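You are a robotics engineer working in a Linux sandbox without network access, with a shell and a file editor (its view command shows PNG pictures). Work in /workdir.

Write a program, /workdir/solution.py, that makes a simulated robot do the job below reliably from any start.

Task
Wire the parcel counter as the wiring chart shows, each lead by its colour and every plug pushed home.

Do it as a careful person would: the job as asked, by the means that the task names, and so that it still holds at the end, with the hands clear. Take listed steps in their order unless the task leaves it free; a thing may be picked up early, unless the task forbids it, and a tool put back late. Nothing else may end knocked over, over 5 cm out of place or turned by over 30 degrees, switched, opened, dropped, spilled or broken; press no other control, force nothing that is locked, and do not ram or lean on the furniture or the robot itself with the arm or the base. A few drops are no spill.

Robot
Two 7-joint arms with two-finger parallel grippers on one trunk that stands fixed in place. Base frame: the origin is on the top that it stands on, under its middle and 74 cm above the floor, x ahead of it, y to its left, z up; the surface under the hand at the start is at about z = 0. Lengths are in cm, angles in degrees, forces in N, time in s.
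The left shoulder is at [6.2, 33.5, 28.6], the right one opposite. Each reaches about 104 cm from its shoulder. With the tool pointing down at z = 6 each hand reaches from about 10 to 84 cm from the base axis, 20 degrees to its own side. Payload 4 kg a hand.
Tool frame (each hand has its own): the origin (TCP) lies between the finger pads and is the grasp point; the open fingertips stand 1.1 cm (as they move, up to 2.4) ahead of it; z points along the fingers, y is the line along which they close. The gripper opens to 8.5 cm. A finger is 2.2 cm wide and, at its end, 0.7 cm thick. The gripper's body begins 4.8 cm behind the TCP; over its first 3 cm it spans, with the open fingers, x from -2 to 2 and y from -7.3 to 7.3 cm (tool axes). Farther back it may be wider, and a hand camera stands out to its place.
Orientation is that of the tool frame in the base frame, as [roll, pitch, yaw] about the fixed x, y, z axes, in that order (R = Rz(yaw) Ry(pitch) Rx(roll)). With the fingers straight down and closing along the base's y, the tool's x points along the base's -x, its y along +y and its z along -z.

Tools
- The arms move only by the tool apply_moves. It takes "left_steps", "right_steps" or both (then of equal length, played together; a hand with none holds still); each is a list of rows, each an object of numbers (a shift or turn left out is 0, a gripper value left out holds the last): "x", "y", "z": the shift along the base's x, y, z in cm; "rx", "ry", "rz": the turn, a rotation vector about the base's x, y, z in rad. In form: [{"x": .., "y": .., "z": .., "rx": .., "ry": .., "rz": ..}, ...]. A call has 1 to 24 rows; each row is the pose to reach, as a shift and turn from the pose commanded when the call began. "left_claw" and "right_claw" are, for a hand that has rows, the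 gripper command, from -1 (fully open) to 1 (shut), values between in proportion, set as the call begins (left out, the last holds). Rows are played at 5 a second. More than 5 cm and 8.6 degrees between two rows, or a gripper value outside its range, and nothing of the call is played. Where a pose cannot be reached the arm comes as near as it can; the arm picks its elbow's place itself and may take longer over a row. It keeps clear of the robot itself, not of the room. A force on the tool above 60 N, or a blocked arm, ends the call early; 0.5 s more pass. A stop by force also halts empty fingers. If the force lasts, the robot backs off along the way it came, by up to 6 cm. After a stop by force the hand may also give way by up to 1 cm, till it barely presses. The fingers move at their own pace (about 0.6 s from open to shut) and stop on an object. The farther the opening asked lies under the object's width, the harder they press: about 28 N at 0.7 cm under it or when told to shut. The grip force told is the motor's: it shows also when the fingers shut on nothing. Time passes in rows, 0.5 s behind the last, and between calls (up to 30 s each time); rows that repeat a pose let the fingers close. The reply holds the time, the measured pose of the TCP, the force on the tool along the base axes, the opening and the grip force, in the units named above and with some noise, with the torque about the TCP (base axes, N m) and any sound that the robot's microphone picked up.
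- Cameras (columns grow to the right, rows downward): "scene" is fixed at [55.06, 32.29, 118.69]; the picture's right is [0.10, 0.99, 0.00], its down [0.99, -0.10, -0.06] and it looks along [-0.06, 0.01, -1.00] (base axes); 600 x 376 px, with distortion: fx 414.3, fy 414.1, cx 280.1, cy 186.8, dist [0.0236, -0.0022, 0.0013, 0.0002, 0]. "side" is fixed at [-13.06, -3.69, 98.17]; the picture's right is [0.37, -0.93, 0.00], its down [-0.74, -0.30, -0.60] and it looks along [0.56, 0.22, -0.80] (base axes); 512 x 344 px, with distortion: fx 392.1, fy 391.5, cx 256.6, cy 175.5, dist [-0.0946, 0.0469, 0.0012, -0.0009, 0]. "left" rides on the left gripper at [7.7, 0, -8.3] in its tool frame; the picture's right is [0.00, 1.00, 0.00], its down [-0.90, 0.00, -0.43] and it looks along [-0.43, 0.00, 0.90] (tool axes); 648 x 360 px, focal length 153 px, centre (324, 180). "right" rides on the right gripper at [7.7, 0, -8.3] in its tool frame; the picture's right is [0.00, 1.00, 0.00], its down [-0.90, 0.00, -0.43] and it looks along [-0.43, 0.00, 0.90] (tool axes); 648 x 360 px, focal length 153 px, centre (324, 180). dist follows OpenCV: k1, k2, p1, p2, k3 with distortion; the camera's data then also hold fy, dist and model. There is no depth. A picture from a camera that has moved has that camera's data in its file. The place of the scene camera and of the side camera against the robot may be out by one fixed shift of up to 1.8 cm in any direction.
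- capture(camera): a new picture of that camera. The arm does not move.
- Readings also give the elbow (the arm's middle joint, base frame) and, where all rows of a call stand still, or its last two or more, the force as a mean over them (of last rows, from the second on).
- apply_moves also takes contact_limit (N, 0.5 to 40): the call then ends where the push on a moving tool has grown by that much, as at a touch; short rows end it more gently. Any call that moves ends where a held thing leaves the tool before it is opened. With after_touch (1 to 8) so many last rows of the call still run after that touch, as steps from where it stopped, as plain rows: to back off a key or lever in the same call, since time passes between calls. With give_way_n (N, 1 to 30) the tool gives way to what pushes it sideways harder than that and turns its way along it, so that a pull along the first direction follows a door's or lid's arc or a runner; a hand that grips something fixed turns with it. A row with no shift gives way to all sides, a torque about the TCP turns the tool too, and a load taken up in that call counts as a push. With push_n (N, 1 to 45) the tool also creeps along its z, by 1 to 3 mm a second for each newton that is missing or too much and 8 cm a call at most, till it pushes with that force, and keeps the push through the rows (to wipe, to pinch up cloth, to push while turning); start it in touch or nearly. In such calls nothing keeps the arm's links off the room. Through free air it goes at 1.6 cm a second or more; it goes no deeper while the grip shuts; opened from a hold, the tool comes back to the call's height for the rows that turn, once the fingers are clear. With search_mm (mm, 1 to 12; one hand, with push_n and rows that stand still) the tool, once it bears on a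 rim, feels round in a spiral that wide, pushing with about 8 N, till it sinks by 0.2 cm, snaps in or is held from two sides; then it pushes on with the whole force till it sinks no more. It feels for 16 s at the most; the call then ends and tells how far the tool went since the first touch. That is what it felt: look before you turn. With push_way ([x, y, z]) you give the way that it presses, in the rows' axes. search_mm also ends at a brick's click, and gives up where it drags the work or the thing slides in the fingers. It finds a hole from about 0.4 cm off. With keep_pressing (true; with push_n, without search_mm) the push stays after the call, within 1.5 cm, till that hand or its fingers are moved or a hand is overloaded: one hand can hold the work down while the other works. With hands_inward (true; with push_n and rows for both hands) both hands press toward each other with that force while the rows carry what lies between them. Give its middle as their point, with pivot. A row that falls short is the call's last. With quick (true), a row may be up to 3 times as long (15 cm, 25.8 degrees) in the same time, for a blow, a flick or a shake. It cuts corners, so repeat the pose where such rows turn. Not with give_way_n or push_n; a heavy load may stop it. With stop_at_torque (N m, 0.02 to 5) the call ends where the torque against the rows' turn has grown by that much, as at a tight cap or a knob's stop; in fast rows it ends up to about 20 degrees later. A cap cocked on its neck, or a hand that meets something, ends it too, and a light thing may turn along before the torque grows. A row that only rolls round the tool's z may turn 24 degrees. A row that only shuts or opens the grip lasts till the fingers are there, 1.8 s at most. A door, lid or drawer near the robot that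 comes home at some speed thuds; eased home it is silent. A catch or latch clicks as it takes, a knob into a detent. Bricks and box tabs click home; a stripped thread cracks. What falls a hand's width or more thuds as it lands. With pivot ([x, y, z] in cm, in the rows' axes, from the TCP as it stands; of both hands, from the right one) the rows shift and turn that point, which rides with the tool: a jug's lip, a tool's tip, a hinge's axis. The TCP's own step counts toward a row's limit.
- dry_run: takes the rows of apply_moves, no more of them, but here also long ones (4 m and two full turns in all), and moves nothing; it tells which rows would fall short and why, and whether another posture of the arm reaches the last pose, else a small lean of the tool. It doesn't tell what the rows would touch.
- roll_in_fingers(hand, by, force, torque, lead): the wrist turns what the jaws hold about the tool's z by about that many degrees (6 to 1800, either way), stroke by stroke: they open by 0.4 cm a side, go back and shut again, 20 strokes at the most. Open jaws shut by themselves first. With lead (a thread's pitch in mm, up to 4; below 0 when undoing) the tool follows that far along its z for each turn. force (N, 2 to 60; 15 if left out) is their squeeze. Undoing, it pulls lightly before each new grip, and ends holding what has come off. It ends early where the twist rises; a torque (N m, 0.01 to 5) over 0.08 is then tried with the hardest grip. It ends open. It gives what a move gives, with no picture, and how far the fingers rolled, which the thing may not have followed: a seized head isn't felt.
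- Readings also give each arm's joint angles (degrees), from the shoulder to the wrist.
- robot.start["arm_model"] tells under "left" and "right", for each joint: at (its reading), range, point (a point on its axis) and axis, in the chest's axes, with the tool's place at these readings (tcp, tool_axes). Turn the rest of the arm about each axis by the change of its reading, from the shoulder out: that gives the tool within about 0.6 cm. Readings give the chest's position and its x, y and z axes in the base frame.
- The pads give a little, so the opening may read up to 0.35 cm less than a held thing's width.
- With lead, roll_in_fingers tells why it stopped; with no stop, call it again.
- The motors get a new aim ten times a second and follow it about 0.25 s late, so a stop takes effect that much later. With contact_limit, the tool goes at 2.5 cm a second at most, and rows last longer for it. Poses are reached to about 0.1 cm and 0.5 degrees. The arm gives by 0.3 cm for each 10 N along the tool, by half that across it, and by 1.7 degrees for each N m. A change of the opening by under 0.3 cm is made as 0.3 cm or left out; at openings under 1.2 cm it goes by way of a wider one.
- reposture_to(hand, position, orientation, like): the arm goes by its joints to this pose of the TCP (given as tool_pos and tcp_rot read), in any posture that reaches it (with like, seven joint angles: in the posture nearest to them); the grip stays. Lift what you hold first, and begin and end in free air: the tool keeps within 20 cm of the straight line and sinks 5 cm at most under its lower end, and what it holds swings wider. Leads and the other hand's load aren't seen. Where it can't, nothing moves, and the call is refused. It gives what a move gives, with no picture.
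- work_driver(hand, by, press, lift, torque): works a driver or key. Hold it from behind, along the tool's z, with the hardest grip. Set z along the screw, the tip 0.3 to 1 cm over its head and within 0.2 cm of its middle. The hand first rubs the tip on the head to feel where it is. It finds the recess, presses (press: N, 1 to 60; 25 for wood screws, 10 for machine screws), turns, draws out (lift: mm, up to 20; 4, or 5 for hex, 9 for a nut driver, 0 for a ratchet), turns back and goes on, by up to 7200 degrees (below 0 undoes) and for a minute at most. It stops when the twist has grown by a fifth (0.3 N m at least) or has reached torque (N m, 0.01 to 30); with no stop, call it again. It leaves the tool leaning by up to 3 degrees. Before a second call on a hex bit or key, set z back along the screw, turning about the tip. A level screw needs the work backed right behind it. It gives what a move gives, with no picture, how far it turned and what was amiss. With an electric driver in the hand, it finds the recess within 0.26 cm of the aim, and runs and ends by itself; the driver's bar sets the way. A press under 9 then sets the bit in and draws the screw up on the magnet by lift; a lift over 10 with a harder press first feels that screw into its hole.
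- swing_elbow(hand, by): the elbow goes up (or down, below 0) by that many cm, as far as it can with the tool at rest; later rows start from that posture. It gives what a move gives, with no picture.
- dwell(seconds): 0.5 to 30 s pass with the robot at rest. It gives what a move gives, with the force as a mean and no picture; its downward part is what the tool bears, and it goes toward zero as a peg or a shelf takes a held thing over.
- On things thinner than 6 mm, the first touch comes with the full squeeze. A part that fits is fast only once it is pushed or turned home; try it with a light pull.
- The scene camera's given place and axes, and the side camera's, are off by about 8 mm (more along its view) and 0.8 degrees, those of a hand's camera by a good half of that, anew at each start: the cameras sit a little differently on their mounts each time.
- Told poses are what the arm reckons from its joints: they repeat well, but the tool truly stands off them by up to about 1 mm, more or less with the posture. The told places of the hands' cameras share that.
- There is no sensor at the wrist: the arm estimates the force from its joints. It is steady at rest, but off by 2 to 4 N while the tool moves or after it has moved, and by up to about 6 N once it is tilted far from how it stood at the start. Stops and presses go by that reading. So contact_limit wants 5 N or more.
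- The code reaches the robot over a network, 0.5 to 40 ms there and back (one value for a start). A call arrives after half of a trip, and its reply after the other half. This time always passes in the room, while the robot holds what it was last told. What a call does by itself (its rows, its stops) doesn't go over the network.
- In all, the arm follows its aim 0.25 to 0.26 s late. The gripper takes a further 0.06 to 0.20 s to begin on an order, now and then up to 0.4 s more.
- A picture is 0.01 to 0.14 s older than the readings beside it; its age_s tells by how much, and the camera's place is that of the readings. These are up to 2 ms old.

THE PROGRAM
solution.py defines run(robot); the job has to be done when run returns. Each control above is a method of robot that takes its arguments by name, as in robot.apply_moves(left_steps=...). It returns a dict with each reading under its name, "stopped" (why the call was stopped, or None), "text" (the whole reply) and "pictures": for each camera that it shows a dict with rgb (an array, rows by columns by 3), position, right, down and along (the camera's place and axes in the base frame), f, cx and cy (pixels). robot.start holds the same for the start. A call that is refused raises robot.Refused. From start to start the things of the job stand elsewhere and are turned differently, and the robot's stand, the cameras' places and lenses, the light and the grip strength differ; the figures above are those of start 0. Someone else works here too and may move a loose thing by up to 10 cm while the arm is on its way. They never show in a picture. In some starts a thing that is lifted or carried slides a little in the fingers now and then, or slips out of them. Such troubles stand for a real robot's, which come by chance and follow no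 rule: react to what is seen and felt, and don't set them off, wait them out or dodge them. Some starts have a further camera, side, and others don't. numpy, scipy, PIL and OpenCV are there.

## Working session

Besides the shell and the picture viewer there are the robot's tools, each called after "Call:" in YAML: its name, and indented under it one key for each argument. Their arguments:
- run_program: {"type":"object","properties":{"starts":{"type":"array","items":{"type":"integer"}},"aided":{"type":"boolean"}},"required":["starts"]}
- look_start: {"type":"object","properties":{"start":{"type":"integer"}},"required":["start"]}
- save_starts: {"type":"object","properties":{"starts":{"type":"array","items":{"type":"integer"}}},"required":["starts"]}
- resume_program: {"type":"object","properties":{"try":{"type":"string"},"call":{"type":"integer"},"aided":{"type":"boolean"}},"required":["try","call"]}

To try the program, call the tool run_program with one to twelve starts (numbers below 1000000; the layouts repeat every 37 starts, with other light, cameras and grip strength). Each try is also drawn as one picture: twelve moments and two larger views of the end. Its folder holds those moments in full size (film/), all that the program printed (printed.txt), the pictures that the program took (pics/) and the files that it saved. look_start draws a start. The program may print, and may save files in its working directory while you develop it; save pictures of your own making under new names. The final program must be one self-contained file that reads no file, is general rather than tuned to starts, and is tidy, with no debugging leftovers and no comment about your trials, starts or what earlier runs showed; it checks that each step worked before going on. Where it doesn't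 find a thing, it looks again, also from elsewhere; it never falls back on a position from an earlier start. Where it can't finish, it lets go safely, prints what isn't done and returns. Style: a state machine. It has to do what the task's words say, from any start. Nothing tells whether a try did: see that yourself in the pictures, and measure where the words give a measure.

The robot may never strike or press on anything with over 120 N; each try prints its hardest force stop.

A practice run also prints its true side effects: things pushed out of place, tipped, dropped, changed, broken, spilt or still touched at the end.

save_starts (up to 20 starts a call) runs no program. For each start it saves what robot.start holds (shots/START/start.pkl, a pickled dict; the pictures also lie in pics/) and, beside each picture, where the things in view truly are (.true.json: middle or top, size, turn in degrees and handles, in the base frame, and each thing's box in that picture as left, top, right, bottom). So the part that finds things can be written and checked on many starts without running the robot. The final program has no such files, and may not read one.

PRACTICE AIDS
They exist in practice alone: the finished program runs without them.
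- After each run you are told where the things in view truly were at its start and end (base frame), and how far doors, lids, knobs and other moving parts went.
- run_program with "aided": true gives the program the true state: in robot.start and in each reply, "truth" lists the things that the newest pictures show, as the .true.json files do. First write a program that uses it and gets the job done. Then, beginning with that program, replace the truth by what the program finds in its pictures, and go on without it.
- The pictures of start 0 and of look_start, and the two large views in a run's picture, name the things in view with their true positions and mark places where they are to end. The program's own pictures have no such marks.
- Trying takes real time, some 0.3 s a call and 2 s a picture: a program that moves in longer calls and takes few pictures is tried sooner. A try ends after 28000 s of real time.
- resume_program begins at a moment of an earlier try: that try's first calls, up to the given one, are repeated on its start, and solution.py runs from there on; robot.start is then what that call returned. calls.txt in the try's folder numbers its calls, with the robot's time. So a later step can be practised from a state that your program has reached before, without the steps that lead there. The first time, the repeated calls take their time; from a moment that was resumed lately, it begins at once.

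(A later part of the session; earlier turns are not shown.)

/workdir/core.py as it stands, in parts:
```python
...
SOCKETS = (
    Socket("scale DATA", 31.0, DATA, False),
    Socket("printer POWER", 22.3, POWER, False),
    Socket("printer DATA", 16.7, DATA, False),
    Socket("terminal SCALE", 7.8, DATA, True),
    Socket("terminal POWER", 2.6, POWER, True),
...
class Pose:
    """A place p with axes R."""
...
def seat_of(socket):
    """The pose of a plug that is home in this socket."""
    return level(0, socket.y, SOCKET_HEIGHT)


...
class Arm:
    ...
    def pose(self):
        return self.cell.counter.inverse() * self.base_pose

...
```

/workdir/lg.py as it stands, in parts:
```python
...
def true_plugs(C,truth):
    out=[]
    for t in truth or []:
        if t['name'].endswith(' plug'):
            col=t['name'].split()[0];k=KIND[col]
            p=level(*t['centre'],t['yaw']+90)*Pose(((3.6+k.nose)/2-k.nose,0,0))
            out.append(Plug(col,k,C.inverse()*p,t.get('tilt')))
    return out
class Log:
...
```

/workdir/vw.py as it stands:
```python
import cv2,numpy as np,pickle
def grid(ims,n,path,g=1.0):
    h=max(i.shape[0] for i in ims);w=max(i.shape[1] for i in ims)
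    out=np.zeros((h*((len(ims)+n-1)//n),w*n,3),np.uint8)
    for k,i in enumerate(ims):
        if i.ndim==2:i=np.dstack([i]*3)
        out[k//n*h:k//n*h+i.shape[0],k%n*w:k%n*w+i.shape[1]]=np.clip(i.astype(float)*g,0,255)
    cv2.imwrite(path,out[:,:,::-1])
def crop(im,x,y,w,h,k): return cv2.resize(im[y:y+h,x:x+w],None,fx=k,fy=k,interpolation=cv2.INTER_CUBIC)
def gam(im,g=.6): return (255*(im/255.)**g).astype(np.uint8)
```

Call:
run_program:
  starts: [18,23,14,2]
  aided: true

```text
start 18: the program ran to its end; ended at 350 s after 333 calls; force stops 0; side effects: none; picture: runs/010_start18/film.png
truly, at the start (base frame, cm): yellow lead middle [54.5, 51.6, 0.4]; yellow plug middle [59.8, 42.1, 0.6], turned -166.0 degrees; yellow plug middle [54.4, 40.7, 0.6], turned -166.0 degrees; red lead middle [51.5, 43.0, 0.3]; red plug middle [59.2, 35.3, 0.7], turned -150.0 degrees; red plug middle [54.3, 32.5, 0.7], turned -150.0 degrees; green lead middle [35.2, 31.0, 0.3]; green plug middle [45.4, 27.3, 0.6], turned -125.0 degrees; green plug middle [42.2, 22.7, 0.6], turned -125.0 degrees; blue lead middle [16.5, 14.3, 0.3]; blue plug middle [27.4, 15.0, 0.7], turned -101.0 degrees; blue plug middle [26.4, 9.5, 0.7], turned -101.0 degrees; orange lead middle [9.2, 12.4, 0.4]; orange plug middle [15.6, 3.4, 0.7], turned -160.0 degrees; orange plug middle [10.4, 1.5, 0.7], turned -160.0 degrees
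truly, at the end (base frame, cm): yellow lead middle [50.1, 34.9, 1.3]; yellow plug middle [65.2, 36.7, 3.0], turned -135.0 degrees; yellow plug middle [48.8, 20.3, 3.0], turned -135.0 degrees; red lead middle [45.1, 30.7, 1.4]; red plug middle [59.0, 30.5, 3.0], turned -135.0 degrees; red plug middle [45.1, 16.6, 3.0], turned -135.0 degrees; green lead middle [41.2, 26.6, 1.2]; green plug middle [55.1, 26.6, 3.0], turned -135.0 degrees; green plug middle [41.4, 12.9, 3.0], turned -135.0 degrees; blue lead middle [26.8, 13.0, 1.3]; blue plug middle [37.9, 9.1, 3.0], turned -135.0 degrees; blue plug middle [31.1, 2.4, 3.0], turned -135.0 degrees; orange lead middle [15.3, 1.5, 1.3]; orange plug middle [26.6, -2.2, 3.0], turned -135.0 degrees; orange plug middle [19.3, -9.5, 3.0], turned -135.0 degrees
2 notes; [333] Every plug is home. (308 s real)

start 23: the program ran to its end; ended at 653 s after 565 calls; force stops 0; side effects: none; picture: runs/010_start23/film.png
truly, at the start (base frame, cm): yellow lead middle [80.1, 71.9, 0.3]; yellow plug middle [86.5, 63.2, 0.6], turned -159.0 degrees; yellow plug middle [81.3, 61.2, 0.6], turned -159.0 degrees; red lead middle [68.5, 57.9, 0.3]; red plug middle [76.6, 50.7, 0.7], turned -147.0 degrees; red plug middle [71.9, 47.6, 0.7], turned -146.0 degrees; green lead middle [52.1, 50.0, 0.3]; green plug middle [61.6, 44.8, 0.6], turned -133.0 degrees; green plug middle [57.7, 40.8, 0.6], turned -133.0 degrees; blue lead middle [42.3, 34.5, 0.3]; blue plug middle [48.4, 25.4, 0.7], turned -161.0 degrees; blue plug middle [43.1, 23.6, 0.7], turned -161.0 degrees; orange lead middle [21.2, 18.1, 0.3]; orange plug middle [32.2, 18.6, 0.7], turned -102.0 degrees; orange plug middle [31.0, 13.2, 0.7], turned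 -102.0 degrees
truly, at the end (base frame, cm): yellow lead middle [58.0, 52.0, 0.9]; yellow plug middle [68.5, 61.5, 0.7], turned -93.0 degrees; yellow plug middle [66.5, 38.0, 3.0], turned -136.0 degrees; red lead middle [62.8, 48.3, 1.3]; red plug middle [76.7, 48.2, 3.0], turned -135.0 degrees; red plug middle [62.8, 34.2, 3.0], turned -135.0 degrees; green lead middle [58.7, 44.3, 1.3]; green plug middle [72.7, 44.2, 3.0], turned -135.0 degrees; green plug middle [59.1, 30.6, 3.0], turned -135.0 degrees; blue lead middle [44.9, 31.1, 1.3]; blue plug middle [55.6, 26.8, 3.0], turned -135.0 degrees; blue plug middle [48.8, 20.1, 3.0], turned -135.0 degrees; orange lead middle [32.9, 19.2, 1.3]; orange plug middle [44.3, 15.5, 2.9], turned -135.0 degrees; orange plug middle [37.0, 8.3, 3.0], turned -135.0 degrees
17 notes; [565] Not done, no plug is home in: scale DATA (701 s real)

start 14: the program ran to its end; ended at 273 s after 265 calls; force stops 0; side effects: none; picture: runs/010_start14/film.png
truly, at the start (base frame, cm): yellow lead middle [65.0, 63.0, 0.3]; yellow plug middle [72.4, 55.1, 0.6], turned -152.0 degrees; yellow plug middle [67.5, 52.5, 0.6], turned -152.0 degrees; red lead middle [51.7, 40.8, 0.3]; red plug middle [62.6, 41.6, 0.7], turned -101.0 degrees; red plug middle [61.5, 36.1, 0.7], turned -101.0 degrees; green lead middle [37.6, 37.4, 0.3]; green plug middle [47.7, 33.4, 0.6], turned -127.0 degrees; green plug middle [44.3, 28.9, 0.6], turned -126.0 degrees; blue lead middle [30.1, 22.9, 0.3]; blue plug middle [39.4, 17.1, 0.7], turned -136.0 degrees; blue plug middle [35.4, 13.2, 0.7], turned -136.0 degrees; orange lead middle [20.1, 9.7, 0.3]; orange plug middle [25.3, 0.0, 0.7], turned -167.0 degrees; orange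 plug middle [19.8, -1.3, 0.7], turned -167.0 degrees
truly, at the end (base frame, cm): yellow lead middle [57.2, 42.0, 1.3]; yellow plug middle [72.2, 43.7, 3.0], turned -135.0 degrees; yellow plug middle [55.8, 27.3, 3.0], turned -135.0 degrees; red lead middle [52.3, 37.8, 1.4]; red plug middle [66.1, 37.6, 3.0], turned -135.0 degrees; red plug middle [52.2, 23.6, 3.0], turned -135.0 degrees; green lead middle [48.2, 33.7, 1.2]; green plug middle [62.1, 33.6, 3.0], turned -135.0 degrees; green plug middle [48.5, 20.0, 3.0], turned -135.0 degrees; blue lead middle [33.9, 20.1, 1.2]; blue plug middle [44.9, 16.2, 2.9], turned -135.0 degrees; blue plug middle [38.2, 9.4, 3.0], turned -135.0 degrees; orange lead middle [22.7, 8.9, 1.3]; orange plug middle [33.7, 4.9, 3.0], turned -135.0 degrees; orange plug middle [26.4, -2.4, 3.0], turned -135.0 degrees
1 notes; [265] Every plug is home. (250 s real)

start 2: the program ran to its end; ended at 459 s after 391 calls; force stops 0; side effects: none; picture: runs/010_start2/film.png
truly, at the start (base frame, cm): yellow lead middle [51.9, 62.8, 0.3]; yellow plug middle [62.4, 60.0, 0.6], turned -120.0 degrees; yellow plug middle [59.6, 55.1, 0.6], turned -120.0 degrees; red lead middle [59.0, 55.1, 0.3]; red plug middle [69.9, 51.5, 0.7], turned -122.0 degrees; red plug middle [66.9, 46.8, 0.7], turned -122.0 degrees; green lead middle [45.5, 36.9, 0.3]; green plug middle [56.0, 34.3, 0.6], turned -119.0 degrees; green plug middle [53.3, 29.4, 0.6], turned -119.0 degrees; blue lead middle [27.4, 26.9, 0.4]; blue plug middle [38.2, 24.8, 0.7], turned -116.0 degrees; blue plug middle [35.8, 19.8, 0.7], turned -116.0 degrees; orange lead middle [19.1, 26.2, 0.3]; orange plug middle [26.8, 18.4, 0.7], turned -150.0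 degrees; orange plug middle [21.9, 15.6, 0.7], turned -150.0 degrees
truly, at the end (base frame, cm): yellow lead middle [63.4, 48.0, 1.6]; yellow plug middle [79.2, 50.8, 3.1], turned -134.0 degrees; yellow plug middle [62.9, 34.4, 3.0], turned -135.0 degrees; red lead middle [60.2, 46.1, 1.5]; red plug middle [73.2, 44.6, 3.0], turned -135.0 degrees; red plug middle [59.2, 30.7, 3.0], turned -135.0 degrees; green lead middle [55.2, 40.7, 1.2]; green plug middle [69.2, 40.7, 3.0], turned -135.0 degrees; green plug middle [55.6, 27.1, 3.0], turned -135.0 degrees; blue lead middle [41.1, 22.3, 1.6]; blue plug middle [52.0, 23.2, 3.0], turned -135.0 degrees; blue plug middle [44.9, 16.6, 3.0], turned -127.0 degrees; orange lead middle [29.9, 15.9, 1.1]; orange plug middle [40.8, 12.0, 3.0], turned -135.0 degrees; orange plug middle [33.5, 4.7, 3.0], turned -135.0 degrees
6 notes; [391] Every plug is home. (470 s real)
```

```bash
cd /workdir && for r in 18 23 14 2; do python3 lg.py 010_$r; done; cat t13.py; cat sh.py seq.py; python3 t13.py 010_2
```

```text
== 010_18
[67] ~rake_plug 9
[333] Every plug is home.
== 010_23
[241] ~rake_plug 3
[261] ~shift_plug 3
[302,321,437,452,499..6] grip_plug: the yellow plug sits badly in the fingers (opening 1.79 cm)
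[344] grip_plug: the fingers missed the yellow plug
[358] ~rake_plug 0
[385,403,421,465,483..6] ~shift_plug 0
[565] Not done, no plug is home in: scale DATA
== 010_14
[265] Every plug is home.
== 010_2
[212] ~shift_plug 4
[290] No snap at scale DATA.
[326] ~shift_plug 8
[346] No snap at router WAN.
[352] The plug of router WAN is not home.
[391] Every plug is home.
from lg import *
L=Log(sys.argv[1])
for e in L.log:
    a=e['args'];i=e['i']
    if e['state']=='push_plug' and (a.get('contact_limit',0)>15 or 'push_n' in a):
        j=e['job'];sd=j['side'];H=Pose(*j['hold']);S=seat_of(SOCKETS[j['socket']]).p
        print(i,j['socket'],'S' if 'push_n' in a else 'P',len(a[sd+'_steps']),'seat',round(j['seat'][1]-S[1],2),'pre',(L.tool(i,'before')*H).p-S,'end',(L.tool(i)*H).p-S,L.force(i).round(),e['read'][sd+'_finger_force'],(e['read']['stopped'] or '')[:18],[l for l in e['read']['text'].splitlines() if l.startswith('heard')])
from lg import *
import os
# sh.py run:i[:x,y,w,h,k] ...
ims=[];Ls={};box=None
for a in sys.argv[2:]:
    p=a.split(':');L=Ls.setdefault(p[0],None) or Log(p[0]);Ls[p[0]]=L
    if len(p)>2:box=[int(x) for x in p[2].split(',')]
    for i in p[1].split(','):
        im=cv2.imread(L.log[int(i)]['pic'])[:,:,::-1];im=np.ascontiguousarray(gam(crop(im,*box) if box else im,.75));cv2.putText(im,p[0]+':'+i,(3,12),0,.45,(255,255,255));ims.append(im)
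if os.path.exists('v/a.png'):os.remove('v/a.png')
grid(ims,int(sys.argv[1]),'v/a.png')
from lg import *
ims=[]
for a in sys.argv[1:]:
    r,_,rng=a.partition(':');L=Log(r);c=L.caps('choose_plug');c=eval('c[%s]'%rng.replace('-',':')) if rng else c
    for i in c:
        v=L.view(i);g=lattice(np.arange(1,-27,-.16),np.arange(46,-12,-.16)-(0 if v.camera.p[1]>-5 else 34),.8)
        im=np.ascontiguousarray(gam(v.rectify(v.rgb,g),.7));n=next((e['job']['socket'] for e in L.log[i:] if e['state']=='inspect_plug'),None);cv2.putText(im,'%s:%d>%s'%(r,i,n),(3,168),0,.45,(255,255,255));ims.append(im)
if os.path.exists('v/a.png'):os.remove('v/a.png')
grid(ims,4,'v/a.png')
67 9 P 13 seat -0.02 pre [-1.79 -0.04  0.03] end [ 0.02 -0.   -0.05] [-13.   2.   3.] 23.8  ['heard: snap']
98 5 P 11 seat -0.05 pre [-1.39 -0.05 -0.02] end [ 0.11 -0.03 -0.01] [-9. -1.  1.] 24.3  ['heard: snap']
121 6 P 13 seat -0.05 pre [-1.79 -0.04  0.  ] end [ 0.02 -0.03 -0.01] [-12.   0.   5.] 23.9  ['heard: snap']
139 7 P 13 seat 0.04 pre [-1.81  0.1  -0.02] end [ 0.08 -0.01 -0.01] [-10.  -0.   2.] 23.7  ['heard: snap']
163 2 P 11 seat -0.03 pre [-1.39 -0.07 -0.04] end [-0.34 -0.01  0.03] [-17.  -4.   4.] 23.6  []
185 3 P 11 seat -0.03 pre [-1.4  -0.05 -0.02] end [-0.36 -0.01  0.01] [-18.  -3.   6.] 23.9  []
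233 1 P 11 seat -0.04 pre [-1.46 -0.08 -0.02] end [-0.41 -0.03 -0.02] [-16.  -6.   6.] 23.4  []
255 4 P 11 seat -0.03 pre [-1.5  -0.1   0.05] end [ 0.04 -0.04 -0.01] [-11.  -2.   4.] 23.9  ['heard: snap']
288 0 P 11 seat -0.03 pre [-1.39 -0.02 -0.03] end [-0.73  0.07  0.02] [-21. -11.   5.] 23.8  []
294 0 S 4 seat -0.03 pre [-1.41 -0.07 -0.05] end [ 0.08 -0.03  0.02] [-0. -0.  1.] 23.8 stopped in row 4 ( ['heard: snap']
344 8 P 13 seat 0.0 pre [-1.88  0.04 -0.03] end [-0.65  0.02 -0.13] [-24.   1.  10.] 24.0  []
357 8 P 6 seat 0.0 pre [-0.5  -0.06 -0.  ] end [ 0.05 -0.06  0.  ] [-14.   2.   6.] 24.0  ['heard: snap']
```

View /workdir/runs/010_start2/film.png

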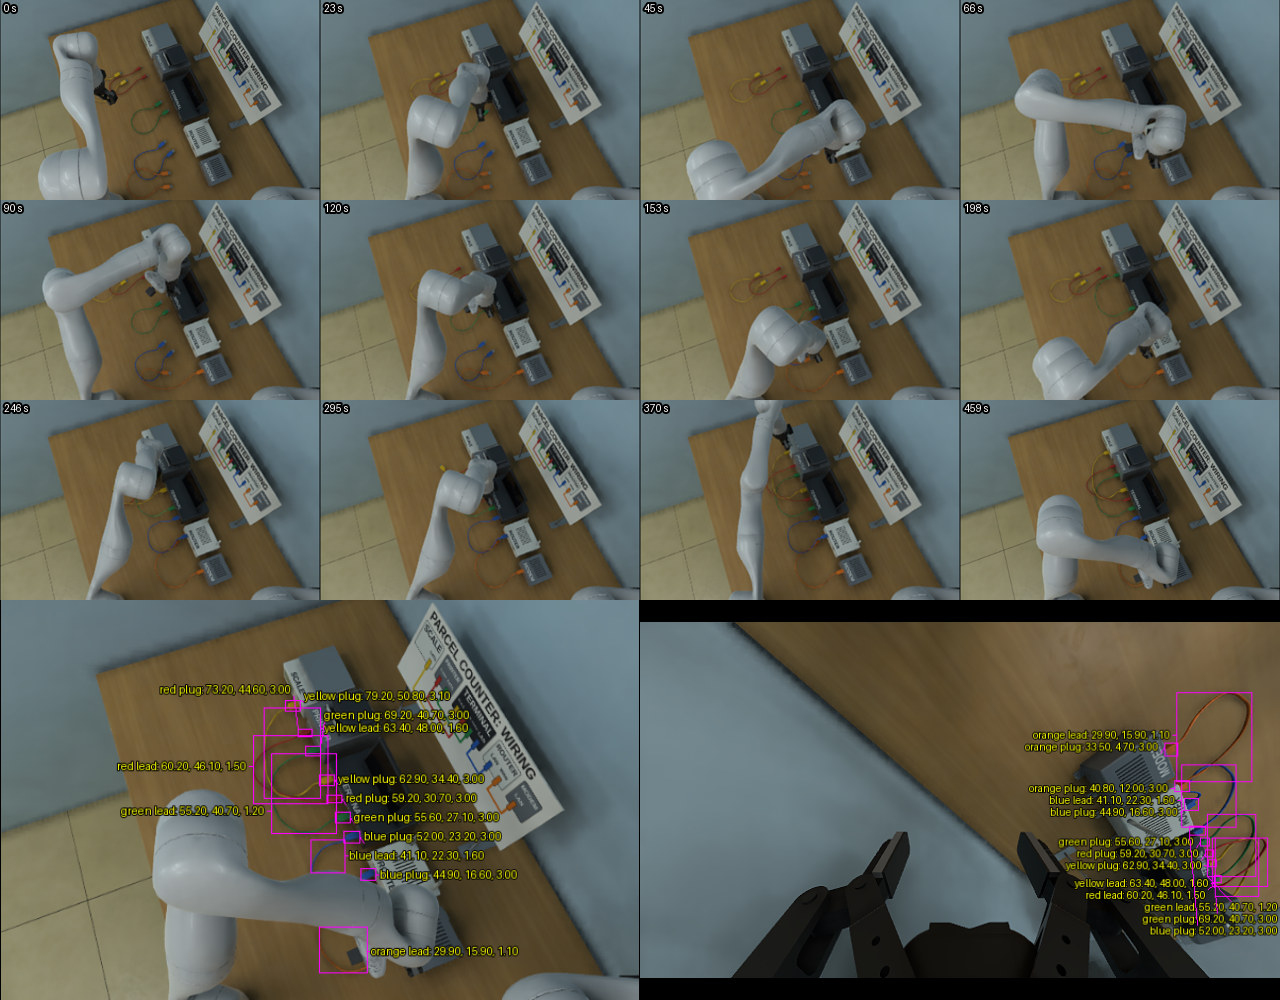

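```bash
cd /workdir && cat > tr.py <<'EOF'
from lg import *
# tr.py RUN socket : truth of the plug nearest to that socket over time
L=Log(sys.argv[1]);S=seat_of(SOCKETS[int(sys.argv[2])]);col=WIRING[int(sys.argv[2])];last=None
C=Pose(*L.log[-1]['job']['counter'])
for e in L.log:
    T=[p for p in true_plugs(C,e.get('reply',{}).get('truth')) if p.colour==col and np.linalg.norm(p.pose.p-S.p)<float(sys.argv[3] if len(sys.argv)>3 else 3)]
    if T:
        p=min(T,key=lambda p:np.linalg.norm(p.pose.p-S.p)).pose
        if last is None or np.linalg.norm(p.p-last.p)>.12 or abs(p.heading-last.heading)>1.5:print(e['i'],e['state'],e['job']['socket'],p.p-S.p,round(p.heading));last=p
EOF
python3 tr.py 010_2 7; python3 lg.py 010_2 300 391 | cut -c1-220
```

```text
136 carry_plug 7 [-2.67  0.04 -0.  ] 0
138 aim_plug 7 [-1.82  0.04 -0.  ] 0
139 push_plug 7 [ 0.08 -0.03 -0.  ] 0
324 carry_plug 8 [-0.22 -0.12  0.1 ] 10
327 lay_down 8 [-0.2  -0.05  0.1 ] 6
338 grip_plug 8 [-0.22 -0.12 -0.  ] 10
339 grip_plug 8 [-0.29 -0.17 -0.1 ] 11
341 carry_plug 8 [-0.28 -0.12 -0.  ] 6
344 push_plug 8 [-0.29 -0.17 -0.  ] 11
347 let_go 8 [-0.28 -0.08 -0.  ] 8
300 l choose_plug 0 captu {}
302 l choose_plug 0 apply {'left_steps': 3, 'left_claw': 0.29} [-7.97 -8.85 19.94] h-0 F [1. 0. 1.] 3.0   
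303 l choose_plug 0 captu {}
305 l choose_plug 0 apply {'left_steps': 6, 'left_claw': 0.29} [ -7.96 -28.04  19.98] h-0 F [0. 0. 0.] 3.0   
306 l choose_plug 0 captu {}
308 l inspect_plug 8 apply {'left_steps': 8, 'left_claw': 0.41} [ -5.2  -18.36   7.98] h39 F [-0.  1.  1.] 2.51   
309 l inspect_plug 8 captu {}
316 l plan_grip 8 apply {'left_steps': 6} [ -5.93 -18.36  27.99] h39 F [ 1.  1. -1.] 2.51   
317 l plan_grip 8 repos {} [ -7.66 -18.01  40.4 ] h42 F [ 0. -1.  1.] 2.51   
318 l plan_grip 8 repos {} [ -5.92 -19.18  34.4 ] h39 F [ 2.  2. -0.] 2.51   
319 l plan_grip 8 repos {} [ -5.97 -18.67  28.  ] h37 F [ 1.  0. -0.] 2.51   
320 l plan_grip 8 apply {'left_steps': 7} [ -5.61 -18.66   6.74] h37 F [ 3. -2.  1.] 2.51   
321 l grip_plug 8 apply {'left_steps': 9, 'contact_limit': 9} [ -5.61 -18.62   2.75] h37 F [2. 0. 1.] 2.51   
322 l grip_plug 8 apply {'left_steps': 4, 'left_claw': 1.0} [ -5.62 -18.62   2.78] h37 F [2. 0. 2.] 1.63   
323 l grip_plug 8 captu {}
324 l carry_plug 8 apply {'left_steps': 13} [ -4.49 -23.69   5.11] h0 F [-1.  3.  1.] 1.6   
325 l aim_plug 8 captu {}
326 l shift_plug 8 apply {'left_steps': 6} [ -9.42 -23.68   7.63] h0 F [ 2.  2. -2.] 1.6   
327 l lay_down 8 apply {'left_steps': 8, 'contact_limit': 6} [ -9.41 -23.74   3.78] h-0 F [ 2. -1.  1.] 1.6 stopped in row 8 (left hand): the force on the tool changed by as much as was asked; the commanded pose now lies
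328 l let_go 8 apply {'left_steps': 4, 'left_claw': 0.41} [ -9.41 -23.74   3.78] h-0 F [ 2. -1. -1.] 2.51   
329 l let_go 8 apply {'left_steps': 6} [ -9.41 -23.66   9.28] h-0 F [-1.  1. -1.] 2.51   
331 l choose_plug 8 apply {'left_steps': 4, 'left_claw': 0.29} [ -8.   -22.81  20.  ] h0 F [ 0.  0. -1.] 3.0   
332 l choose_plug 8 captu {}
334 l inspect_plug 8 apply {'left_steps': 5, 'left_claw': 0.41} [ -8.47 -23.93   8.  ] h-12 F [ 0.  0. -1.] 2.47   
335 l inspect_plug 8 captu {}
337 l plan_grip 8 apply {'left_steps': 3} [ -8.91 -23.77   6.7 ] h-10 F [1. 2. 1.] 2.51   
338 l grip_plug 8 apply {'left_steps': 8, 'contact_limit': 9} [ -8.92 -23.78   2.73] h-10 F [0. 1. 0.] 2.55   
339 l grip_plug 8 apply {'left_steps': 4, 'left_claw': 1.0} [ -8.88 -23.66   2.81] h-10 F [ 0.  3. -0.] 1.63   
340 l grip_plug 8 captu {}
341 l carry_plug 8 apply {'left_steps': 9} [ -4.51 -23.69   5.12] h0 F [1. 1. 0.] 1.63   
342 l aim_plug 8 captu {}
343 l aim_plug 8 apply {'left_steps': 2} [ -3.79 -23.59   5.08] h0 F [-0.  1. -1.] 1.63   
344 l push_plug 8 apply {'left_steps': 13, 'contact_limit': 30.0} [ -2.5  -23.6    5.03] h0 F [-24.   1.  10.] 1.71   
345 l push_plug 8 apply {'left_steps': 4, 'contact_limit': 6.82} [ -2.5  -23.57   5.06] h0 F [-3.  2.  1.] 1.71 stopped in row 3 (left hand): the force on the tool changed by as much as was asked; the commanded pose now 
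346 l let_go 8 apply {'left_steps': 4, 'left_claw': 0.41} [ -2.42 -23.59   5.07] h0 F [-1.  2. -1.] 2.55   
347 l let_go 8 apply {'left_steps': 6} [ -2.45 -23.66  10.56] h0 F [0. 1. 0.] 2.51   
348 l check_socket 8 captu {}
350 l check_socket 8 apply {'left_steps': 2, 'left_claw': 0.41} [ -4.37 -23.69   9.02] h0 F [1. 0. 1.] 2.51   
351 l check_socket 8 captu {}
353 l grip_in_socket 8 apply {'left_steps': 2} [ -2.31 -23.8    8.72] h-0 F [-0.  1. -0.] 2.51   
354 l grip_plug 8 apply {'left_steps': 8, 'contact_limit': 9} [ -2.31 -23.79   4.73] h-0 F [-0.  1. -0.] 2.51   
355 l grip_plug 8 apply {'left_steps': 4, 'left_claw': 1.0} [ -2.36 -23.75   4.73] h-0 F [-1.  2. -0.] 1.6   
356 l grip_plug 8 captu {}
357 l push_plug 8 apply {'left_steps': 6, 'contact_limit': 30.0} [ -1.78 -23.75   4.76] h-0 F [-14.   2.   6.] 1.6   ['heard: snap']
358 l let_go 8 apply {'left_steps': 4, 'left_claw': 0.41} [ -1.72 -23.81   4.74] h-0 F [-0.  1. -1.] 2.51   
359 l let_go 8 apply {'left_steps': 6} [ -1.72 -23.85  10.25] h-0 F [-0. -0. -2.] 2.51   
360 l check_socket 8 captu {}
361 l check_socket 8 captu {}
363 l check_socket 7 apply {'left_steps': 3, 'left_claw': 0.41} [ -1.86 -17.29  10.45] h-0 F [ 2. -1.  0.] 2.51   
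364 l check_socket 7 captu {}
366 l check_socket 6 apply {'left_steps': 4, 'left_claw': 0.41} [-1.92 -7.84 10.42] h-0 F [ 0. -1. -0.] 2.51   
367 l check_socket 6 captu {}
369 l check_socket 5 apply {'left_steps': 3, 'left_claw': 0.36} [-1.84 -2.59 10.46] h-0 F [1. 0. 2.] 2.81   
370 l check_socket 5 captu {}
372 l check_socket 4 apply {'left_steps': 3, 'left_claw': 0.48} [-1.9   2.59 10.46] h-0 F [0. 1. 1.] 2.2   
373 l check_socket 4 captu {}
375 l check_socket 3 apply {'left_steps': 3, 'left_claw': 0.36} [-1.9   7.81 10.48] h-0 F [ 1. -1. -1.] 2.7   
376 l check_socket 3 captu {}
378 l check_socket 2 apply {'left_steps': 4, 'left_claw': 0.36} [-1.89 16.72 10.47] h-0 F [ 1.  1. -1.] 2.74   
379 l check_socket 2 captu {}
381 l check_socket 1 apply {'left_steps': 3, 'left_claw': 0.48} [-1.87 22.25 10.48] h-0 F [1. 0. 1.] 2.2   
382 l check_socket 1 captu {}
384 l check_socket 0 apply {'left_steps': 4, 'left_claw': 0.36} [-2.54 30.95 10.45] h-0 F [-0. -0. -0.] 2.74   
385 l check_socket 0 captu {}
387 l check_socket 9 apply {'left_steps': 18, 'left_claw': 0.41} [ -1.88 -34.08  10.49] h0 F [ 1. -1. -1.] 2.39   
388 l check_socket 9 captu {}
390 l finish 9 apply {'left_steps': 4} [ -4.89 -34.06  17.94] h0 F [ 0.  0. -0.] 2.39   
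```

```bash
cd /workdir && python3 sh.py 3 010_2:309,323,325,335,340,342,361,364,366:204,110,240,200,2; cp v/a.png v/b.png; python3 seq.py 010_2
```

```text
Traceback (most recent call last):
  File "/workdir/sh.py", line 9, in <module>
    im=cv2.imread(L.log[int(i)]['pic'])[:,:,::-1];im=np.ascontiguousarray(gam(crop(im,*box) if box else im,.75));cv2.putText(im,p[0]+':'+i,(3,12),0,.45,(255,255,255));ims.append(im)
                  ~~~~~~~~~~~~~^^^^^^^
KeyError: 'pic'
```

View /workdir/v/b.png

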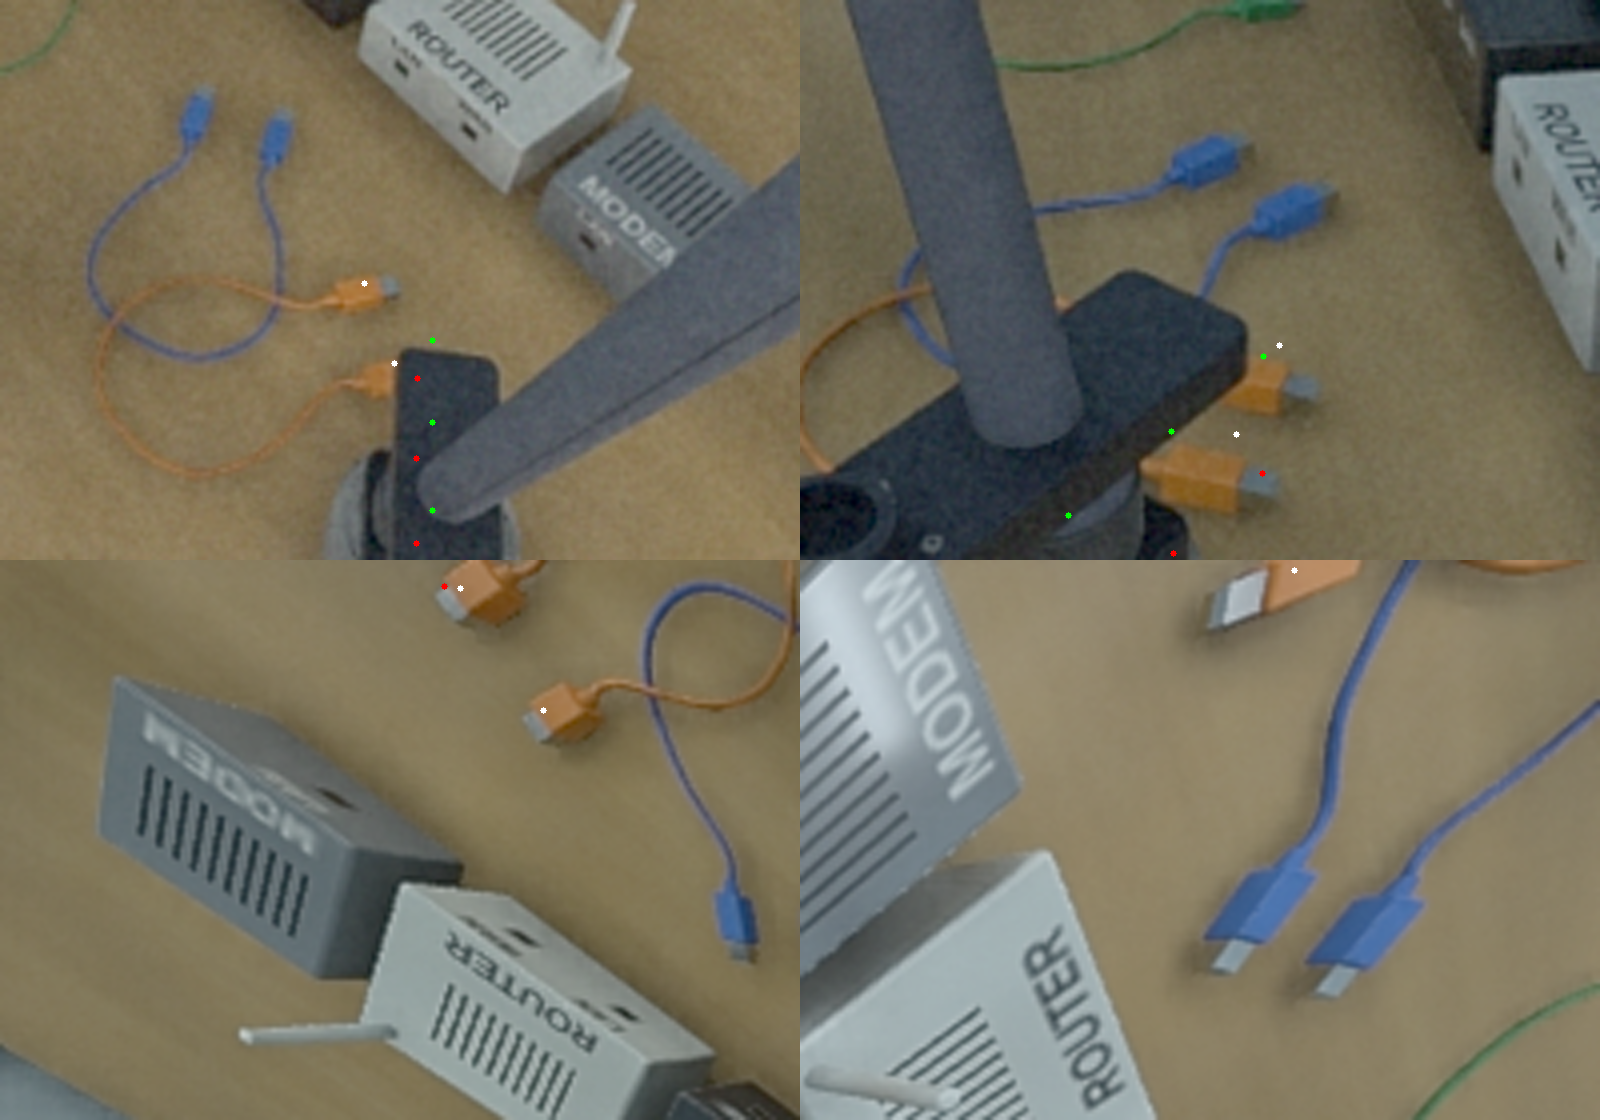

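View /workdir/v/a.png

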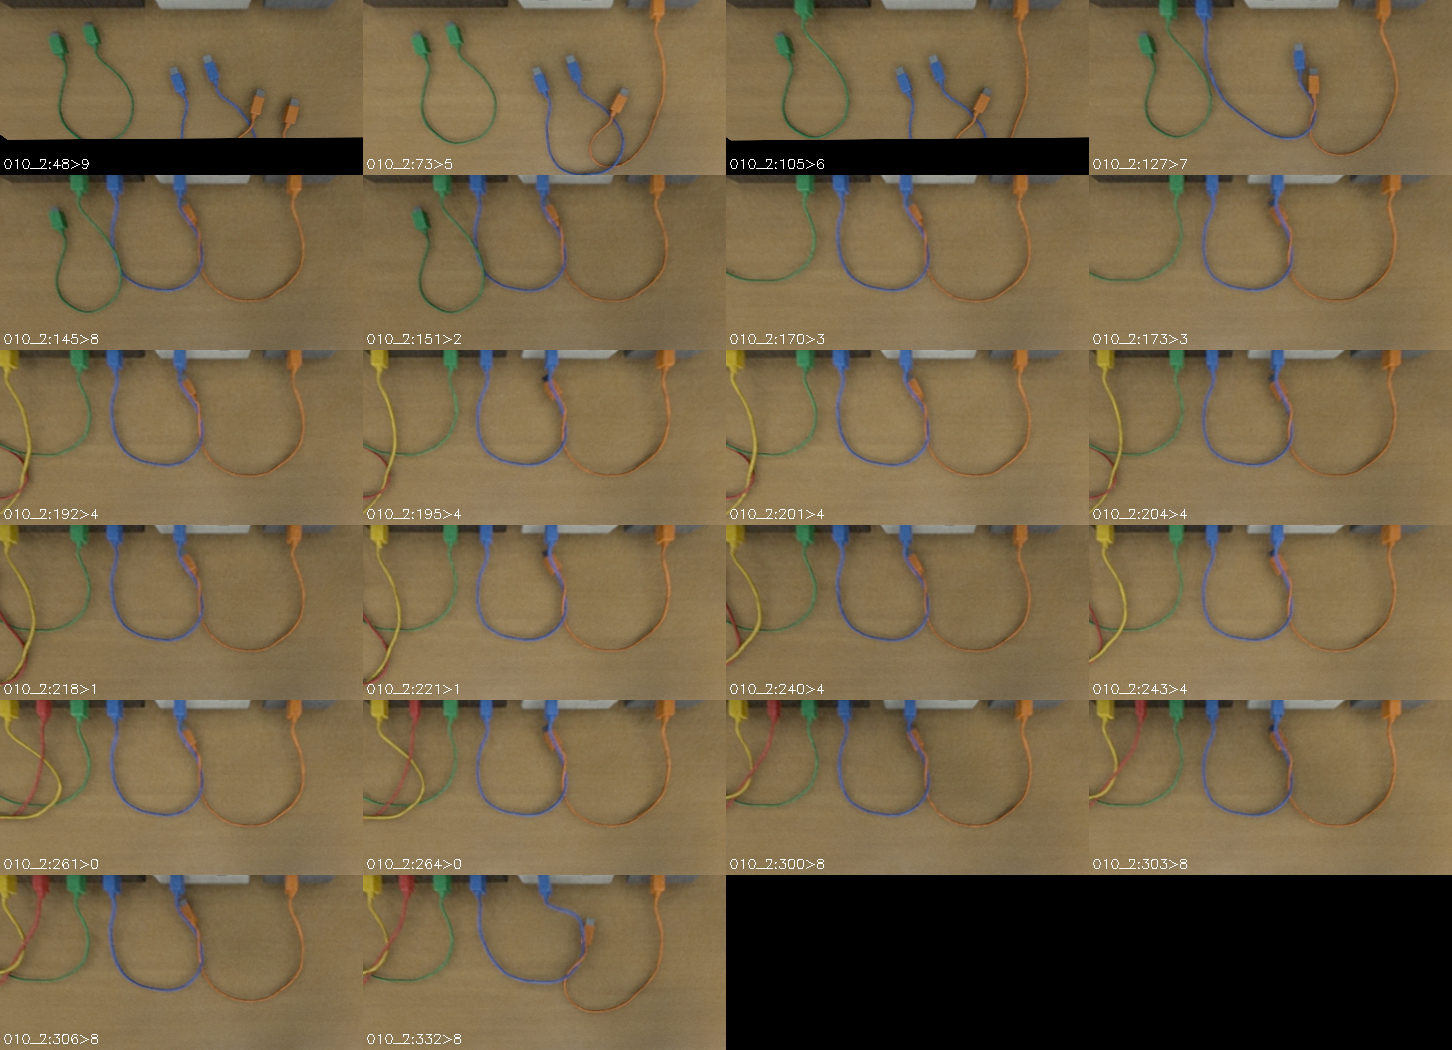

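```bash
cd /workdir && python3 sh.py 3 010_2:309,323,325,335,340,342,361,364,367:204,110,240,200,2; cat t14.py; python3 t14.py 010_2 check_socket; python3 t14.py 010_14 check_socket
```

```text
from lg import *
L=Log(sys.argv[1])
def pitch(R):return np.degrees(np.arcsin(-R[2,0]))
for e in L.log:
    if e['name']!='capture' or e['state'] not in sys.argv[2:]:continue
    i=e['i'];j=e['job'];S=SOCKETS[j['socket']];col=WIRING[j['socket']];v=L.view(i)
    if e['state']=='check_socket':g=seat_of(S);f=IN_SOCKET
    else:g=v.tool*Pose(*j['hold']);f=IN_HAND
    p=fit_plug(v,col,S.kind,g,f);t=min([t for t in v.truth if t.colour==col],key=lambda t:np.linalg.norm(t.pose.p-g.p),default=p)
    print(i,e['state'][:5],j['socket'],'fit %.2f'%p.fit,'seen-guess',(g.inverse()*p.pose).apply((-1.4,0,0))+(1.4,0,0),'pitch %.1f'%pitch(p.pose.R),'true-guess',(g.inverse()*t.pose).p,'h %.0f'%(g.inverse()*t.pose).heading,t.fit)
70 check 9 fit 0.97 seen-guess [ 0.05 -0.06  0.  ] pitch 0.0 true-guess [ 0.08 -0.02 -0.  ] h -0 90
101 check 5 fit 0.97 seen-guess [ 0.18 -0.01  0.  ] pitch 0.1 true-guess [ 0.08  0.05 -0.  ] h -0 90
124 check 6 fit 1.00 seen-guess [ 0.19 -0.02  0.  ] pitch -0.1 true-guess [ 0.09 -0.06 -0.  ] h -0 90
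142 check 7 fit 0.93 seen-guess [ 0.04 -0.03 -0.  ] pitch 0.1 true-guess [ 0.08 -0.03 -0.  ] h -0 90
167 check 2 fit 1.00 seen-guess [ 0.1   0.01 -0.  ] pitch 0.2 true-guess [ 0.09 -0.02 -0.  ] h -0 89
189 check 3 fit 0.73 seen-guess [ 0.17 -0.05  0.  ] pitch 0.1 true-guess [ 0.08 -0.03 -0.  ] h -0 89
237 check 1 fit 1.00 seen-guess [ 0.03 -0.05  0.  ] pitch 0.0 true-guess [ 0.11 -0.03 -0.  ] h -0 89
258 check 4 fit 1.00 seen-guess [ 0.12 -0.05  0.  ] pitch -0.1 true-guess [ 0.03 -0.06 -0.  ] h -0 90
297 check 0 fit 0.92 seen-guess [ 0.05 -0.08 -0.  ] pitch 0.4 true-guess [ 0.02 -0.08  0.1 ] h 1 88
348 check 8 fit 0.92 seen-guess [-0.51 -0.03  0.  ] pitch 0.1 true-guess [-0.48  0.   -0.1 ] h -0 92
351 check 8 fit 0.84 seen-guess [-0.5  -0.02 -0.  ] pitch 0.2 true-guess [-0.48  0.   -0.1 ] h -0 92
360 check 8 fit 0.91 seen-guess [-0.01 -0.04  0.  ] pitch 0.1 true-guess [ 0.08  0.   -0.  ] h -0 91
361 check 8 fit 0.92 seen-guess [ 0.01 -0.04  0.  ] pitch 0.1 true-guess [ 0.08  0.   -0.  ] h -0 91
364 check 7 fit 1.00 seen-guess [-0.27 -0.3   0.  ] pitch 0.1 true-guess [-0.28 -0.08 -0.  ] h 8 90
367 check 6 fit 1.00 seen-guess [ 0.2  -0.02  0.  ] pitch -0.1 true-guess [ 0.09 -0.06 -0.  ] h -0 90
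370 check 5 fit 1.00 seen-guess [ 0.23 -0.02  0.  ] pitch -0.1 true-guess [ 0.08  0.05 -0.  ] h -0 90
373 check 4 fit 0.88 seen-guess [ 0.09 -0.01  0.  ] pitch -0.0 true-guess [ 0.03 -0.06 -0.  ] h -0 90
376 check 3 fit 0.65 seen-guess [ 0.15  0.03 -0.  ] pitch 0.1 true-guess [ 0.08 -0.03 -0.  ] h -0 90
379 check 2 fit 1.00 seen-guess [ 0.09 -0.02 -0.  ] pitch 0.3 true-guess [ 0.09 -0.02 -0.  ] h -0 90
382 check 1 fit 1.00 seen-guess [ 0.07 -0.06  0.  ] pitch 0.1 true-guess [ 0.11 -0.03 -0.  ] h -0 90
385 check 0 fit 0.88 seen-guess [ 0.03 -0.12 -0.  ] pitch 0.5 true-guess [ 0.02 -0.08  0.1 ] h 1 88
388 check 9 fit 0.96 seen-guess [ 0.06 -0.02  0.  ] pitch 0.1 true-guess [ 0.08 -0.02 -0.  ] h -0 90
65 check 8 fit 0.93 seen-guess [ 0.03 -0.01 -0.  ] pitch 0.2 true-guess [ 0.07 -0.04  0.  ] h -0 90
83 check 9 fit 0.96 seen-guess [ 0.05 -0.01  0.  ] pitch 0.1 true-guess [ 0.04 -0.06  0.  ] h -0 89
101 check 7 fit 0.93 seen-guess [0.03 0.01 0.  ] pitch 0.1 true-guess [ 0.08 -0.07  0.  ] h -0 90
121 check 6 fit 1.00 seen-guess [0.07 0.02 0.  ] pitch 0.0 true-guess [ 0.03 -0.03 -0.1 ] h -0 92
139 check 5 fit 1.00 seen-guess [0.17 0.02 0.  ] pitch 0.1 true-guess [0.1  0.01 0.  ] h -0 89
158 check 3 fit 0.78 seen-guess [ 0.12 -0.01  0.  ] pitch 0.0 true-guess [ 0.13 -0.07  0.  ] h -0 90
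176 check 4 fit 0.83 seen-guess [0.14 0.02 0.  ] pitch 0.1 true-guess [ 0.13 -0.03  0.  ] h -0 90
195 check 2 fit 1.00 seen-guess [ 0.03  0.03 -0.  ] pitch 0.3 true-guess [ 0.15 -0.06  0.  ] h -0 91
213 check 1 fit 1.00 seen-guess [ 0.05 -0.01  0.  ] pitch 0.1 true-guess [ 0.11 -0.    0.  ] h -0 90
232 check 0 fit 0.93 seen-guess [ 0.05  0.02 -0.  ] pitch 0.3 true-guess [ 0.18 -0.08  0.  ] h -0 90
233 check 0 fit 0.93 seen-guess [ 0.05  0.   -0.  ] pitch 0.3 true-guess [ 0.18 -0.08  0.  ] h -0 90
236 check 1 fit 1.00 seen-guess [0.06 0.02 0.  ] pitch 0.1 true-guess [ 0.11 -0.    0.  ] h -0 90
239 check 2 fit 1.00 seen-guess [ 0.08  0.02 -0.  ] pitch 0.2 true-guess [ 0.15 -0.06  0.  ] h -0 91
242 check 3 fit 0.73 seen-guess [ 0.13 -0.    0.  ] pitch 0.1 true-guess [ 0.13 -0.07  0.  ] h -0 90
245 check 4 fit 0.93 seen-guess [0.07 0.04 0.  ] pitch 0.1 true-guess [ 0.13 -0.03  0.  ] h -0 90
248 check 5 fit 0.97 seen-guess [0.25 0.02 0.  ] pitch 0.0 true-guess [0.1  0.01 0.  ] h -0 90
251 check 6 fit 0.99 seen-guess [0.07 0.01 0.  ] pitch 0.0 true-guess [ 0.03 -0.03 -0.1 ] h -0 92
254 check 7 fit 0.93 seen-guess [0.03 0.01 0.  ] pitch 0.1 true-guess [ 0.08 -0.07  0.  ] h -0 90
257 check 8 fit 0.93 seen-guess [ 0.03  0.01 -0.  ] pitch 0.2 true-guess [ 0.07 -0.04  0.  ] h -0 90
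260 check 9 fit 0.96 seen-guess [ 0.06 -0.    0.  ] pitch 0.1 true-guess [ 0.04 -0.06  0.  ] h -0 89
```

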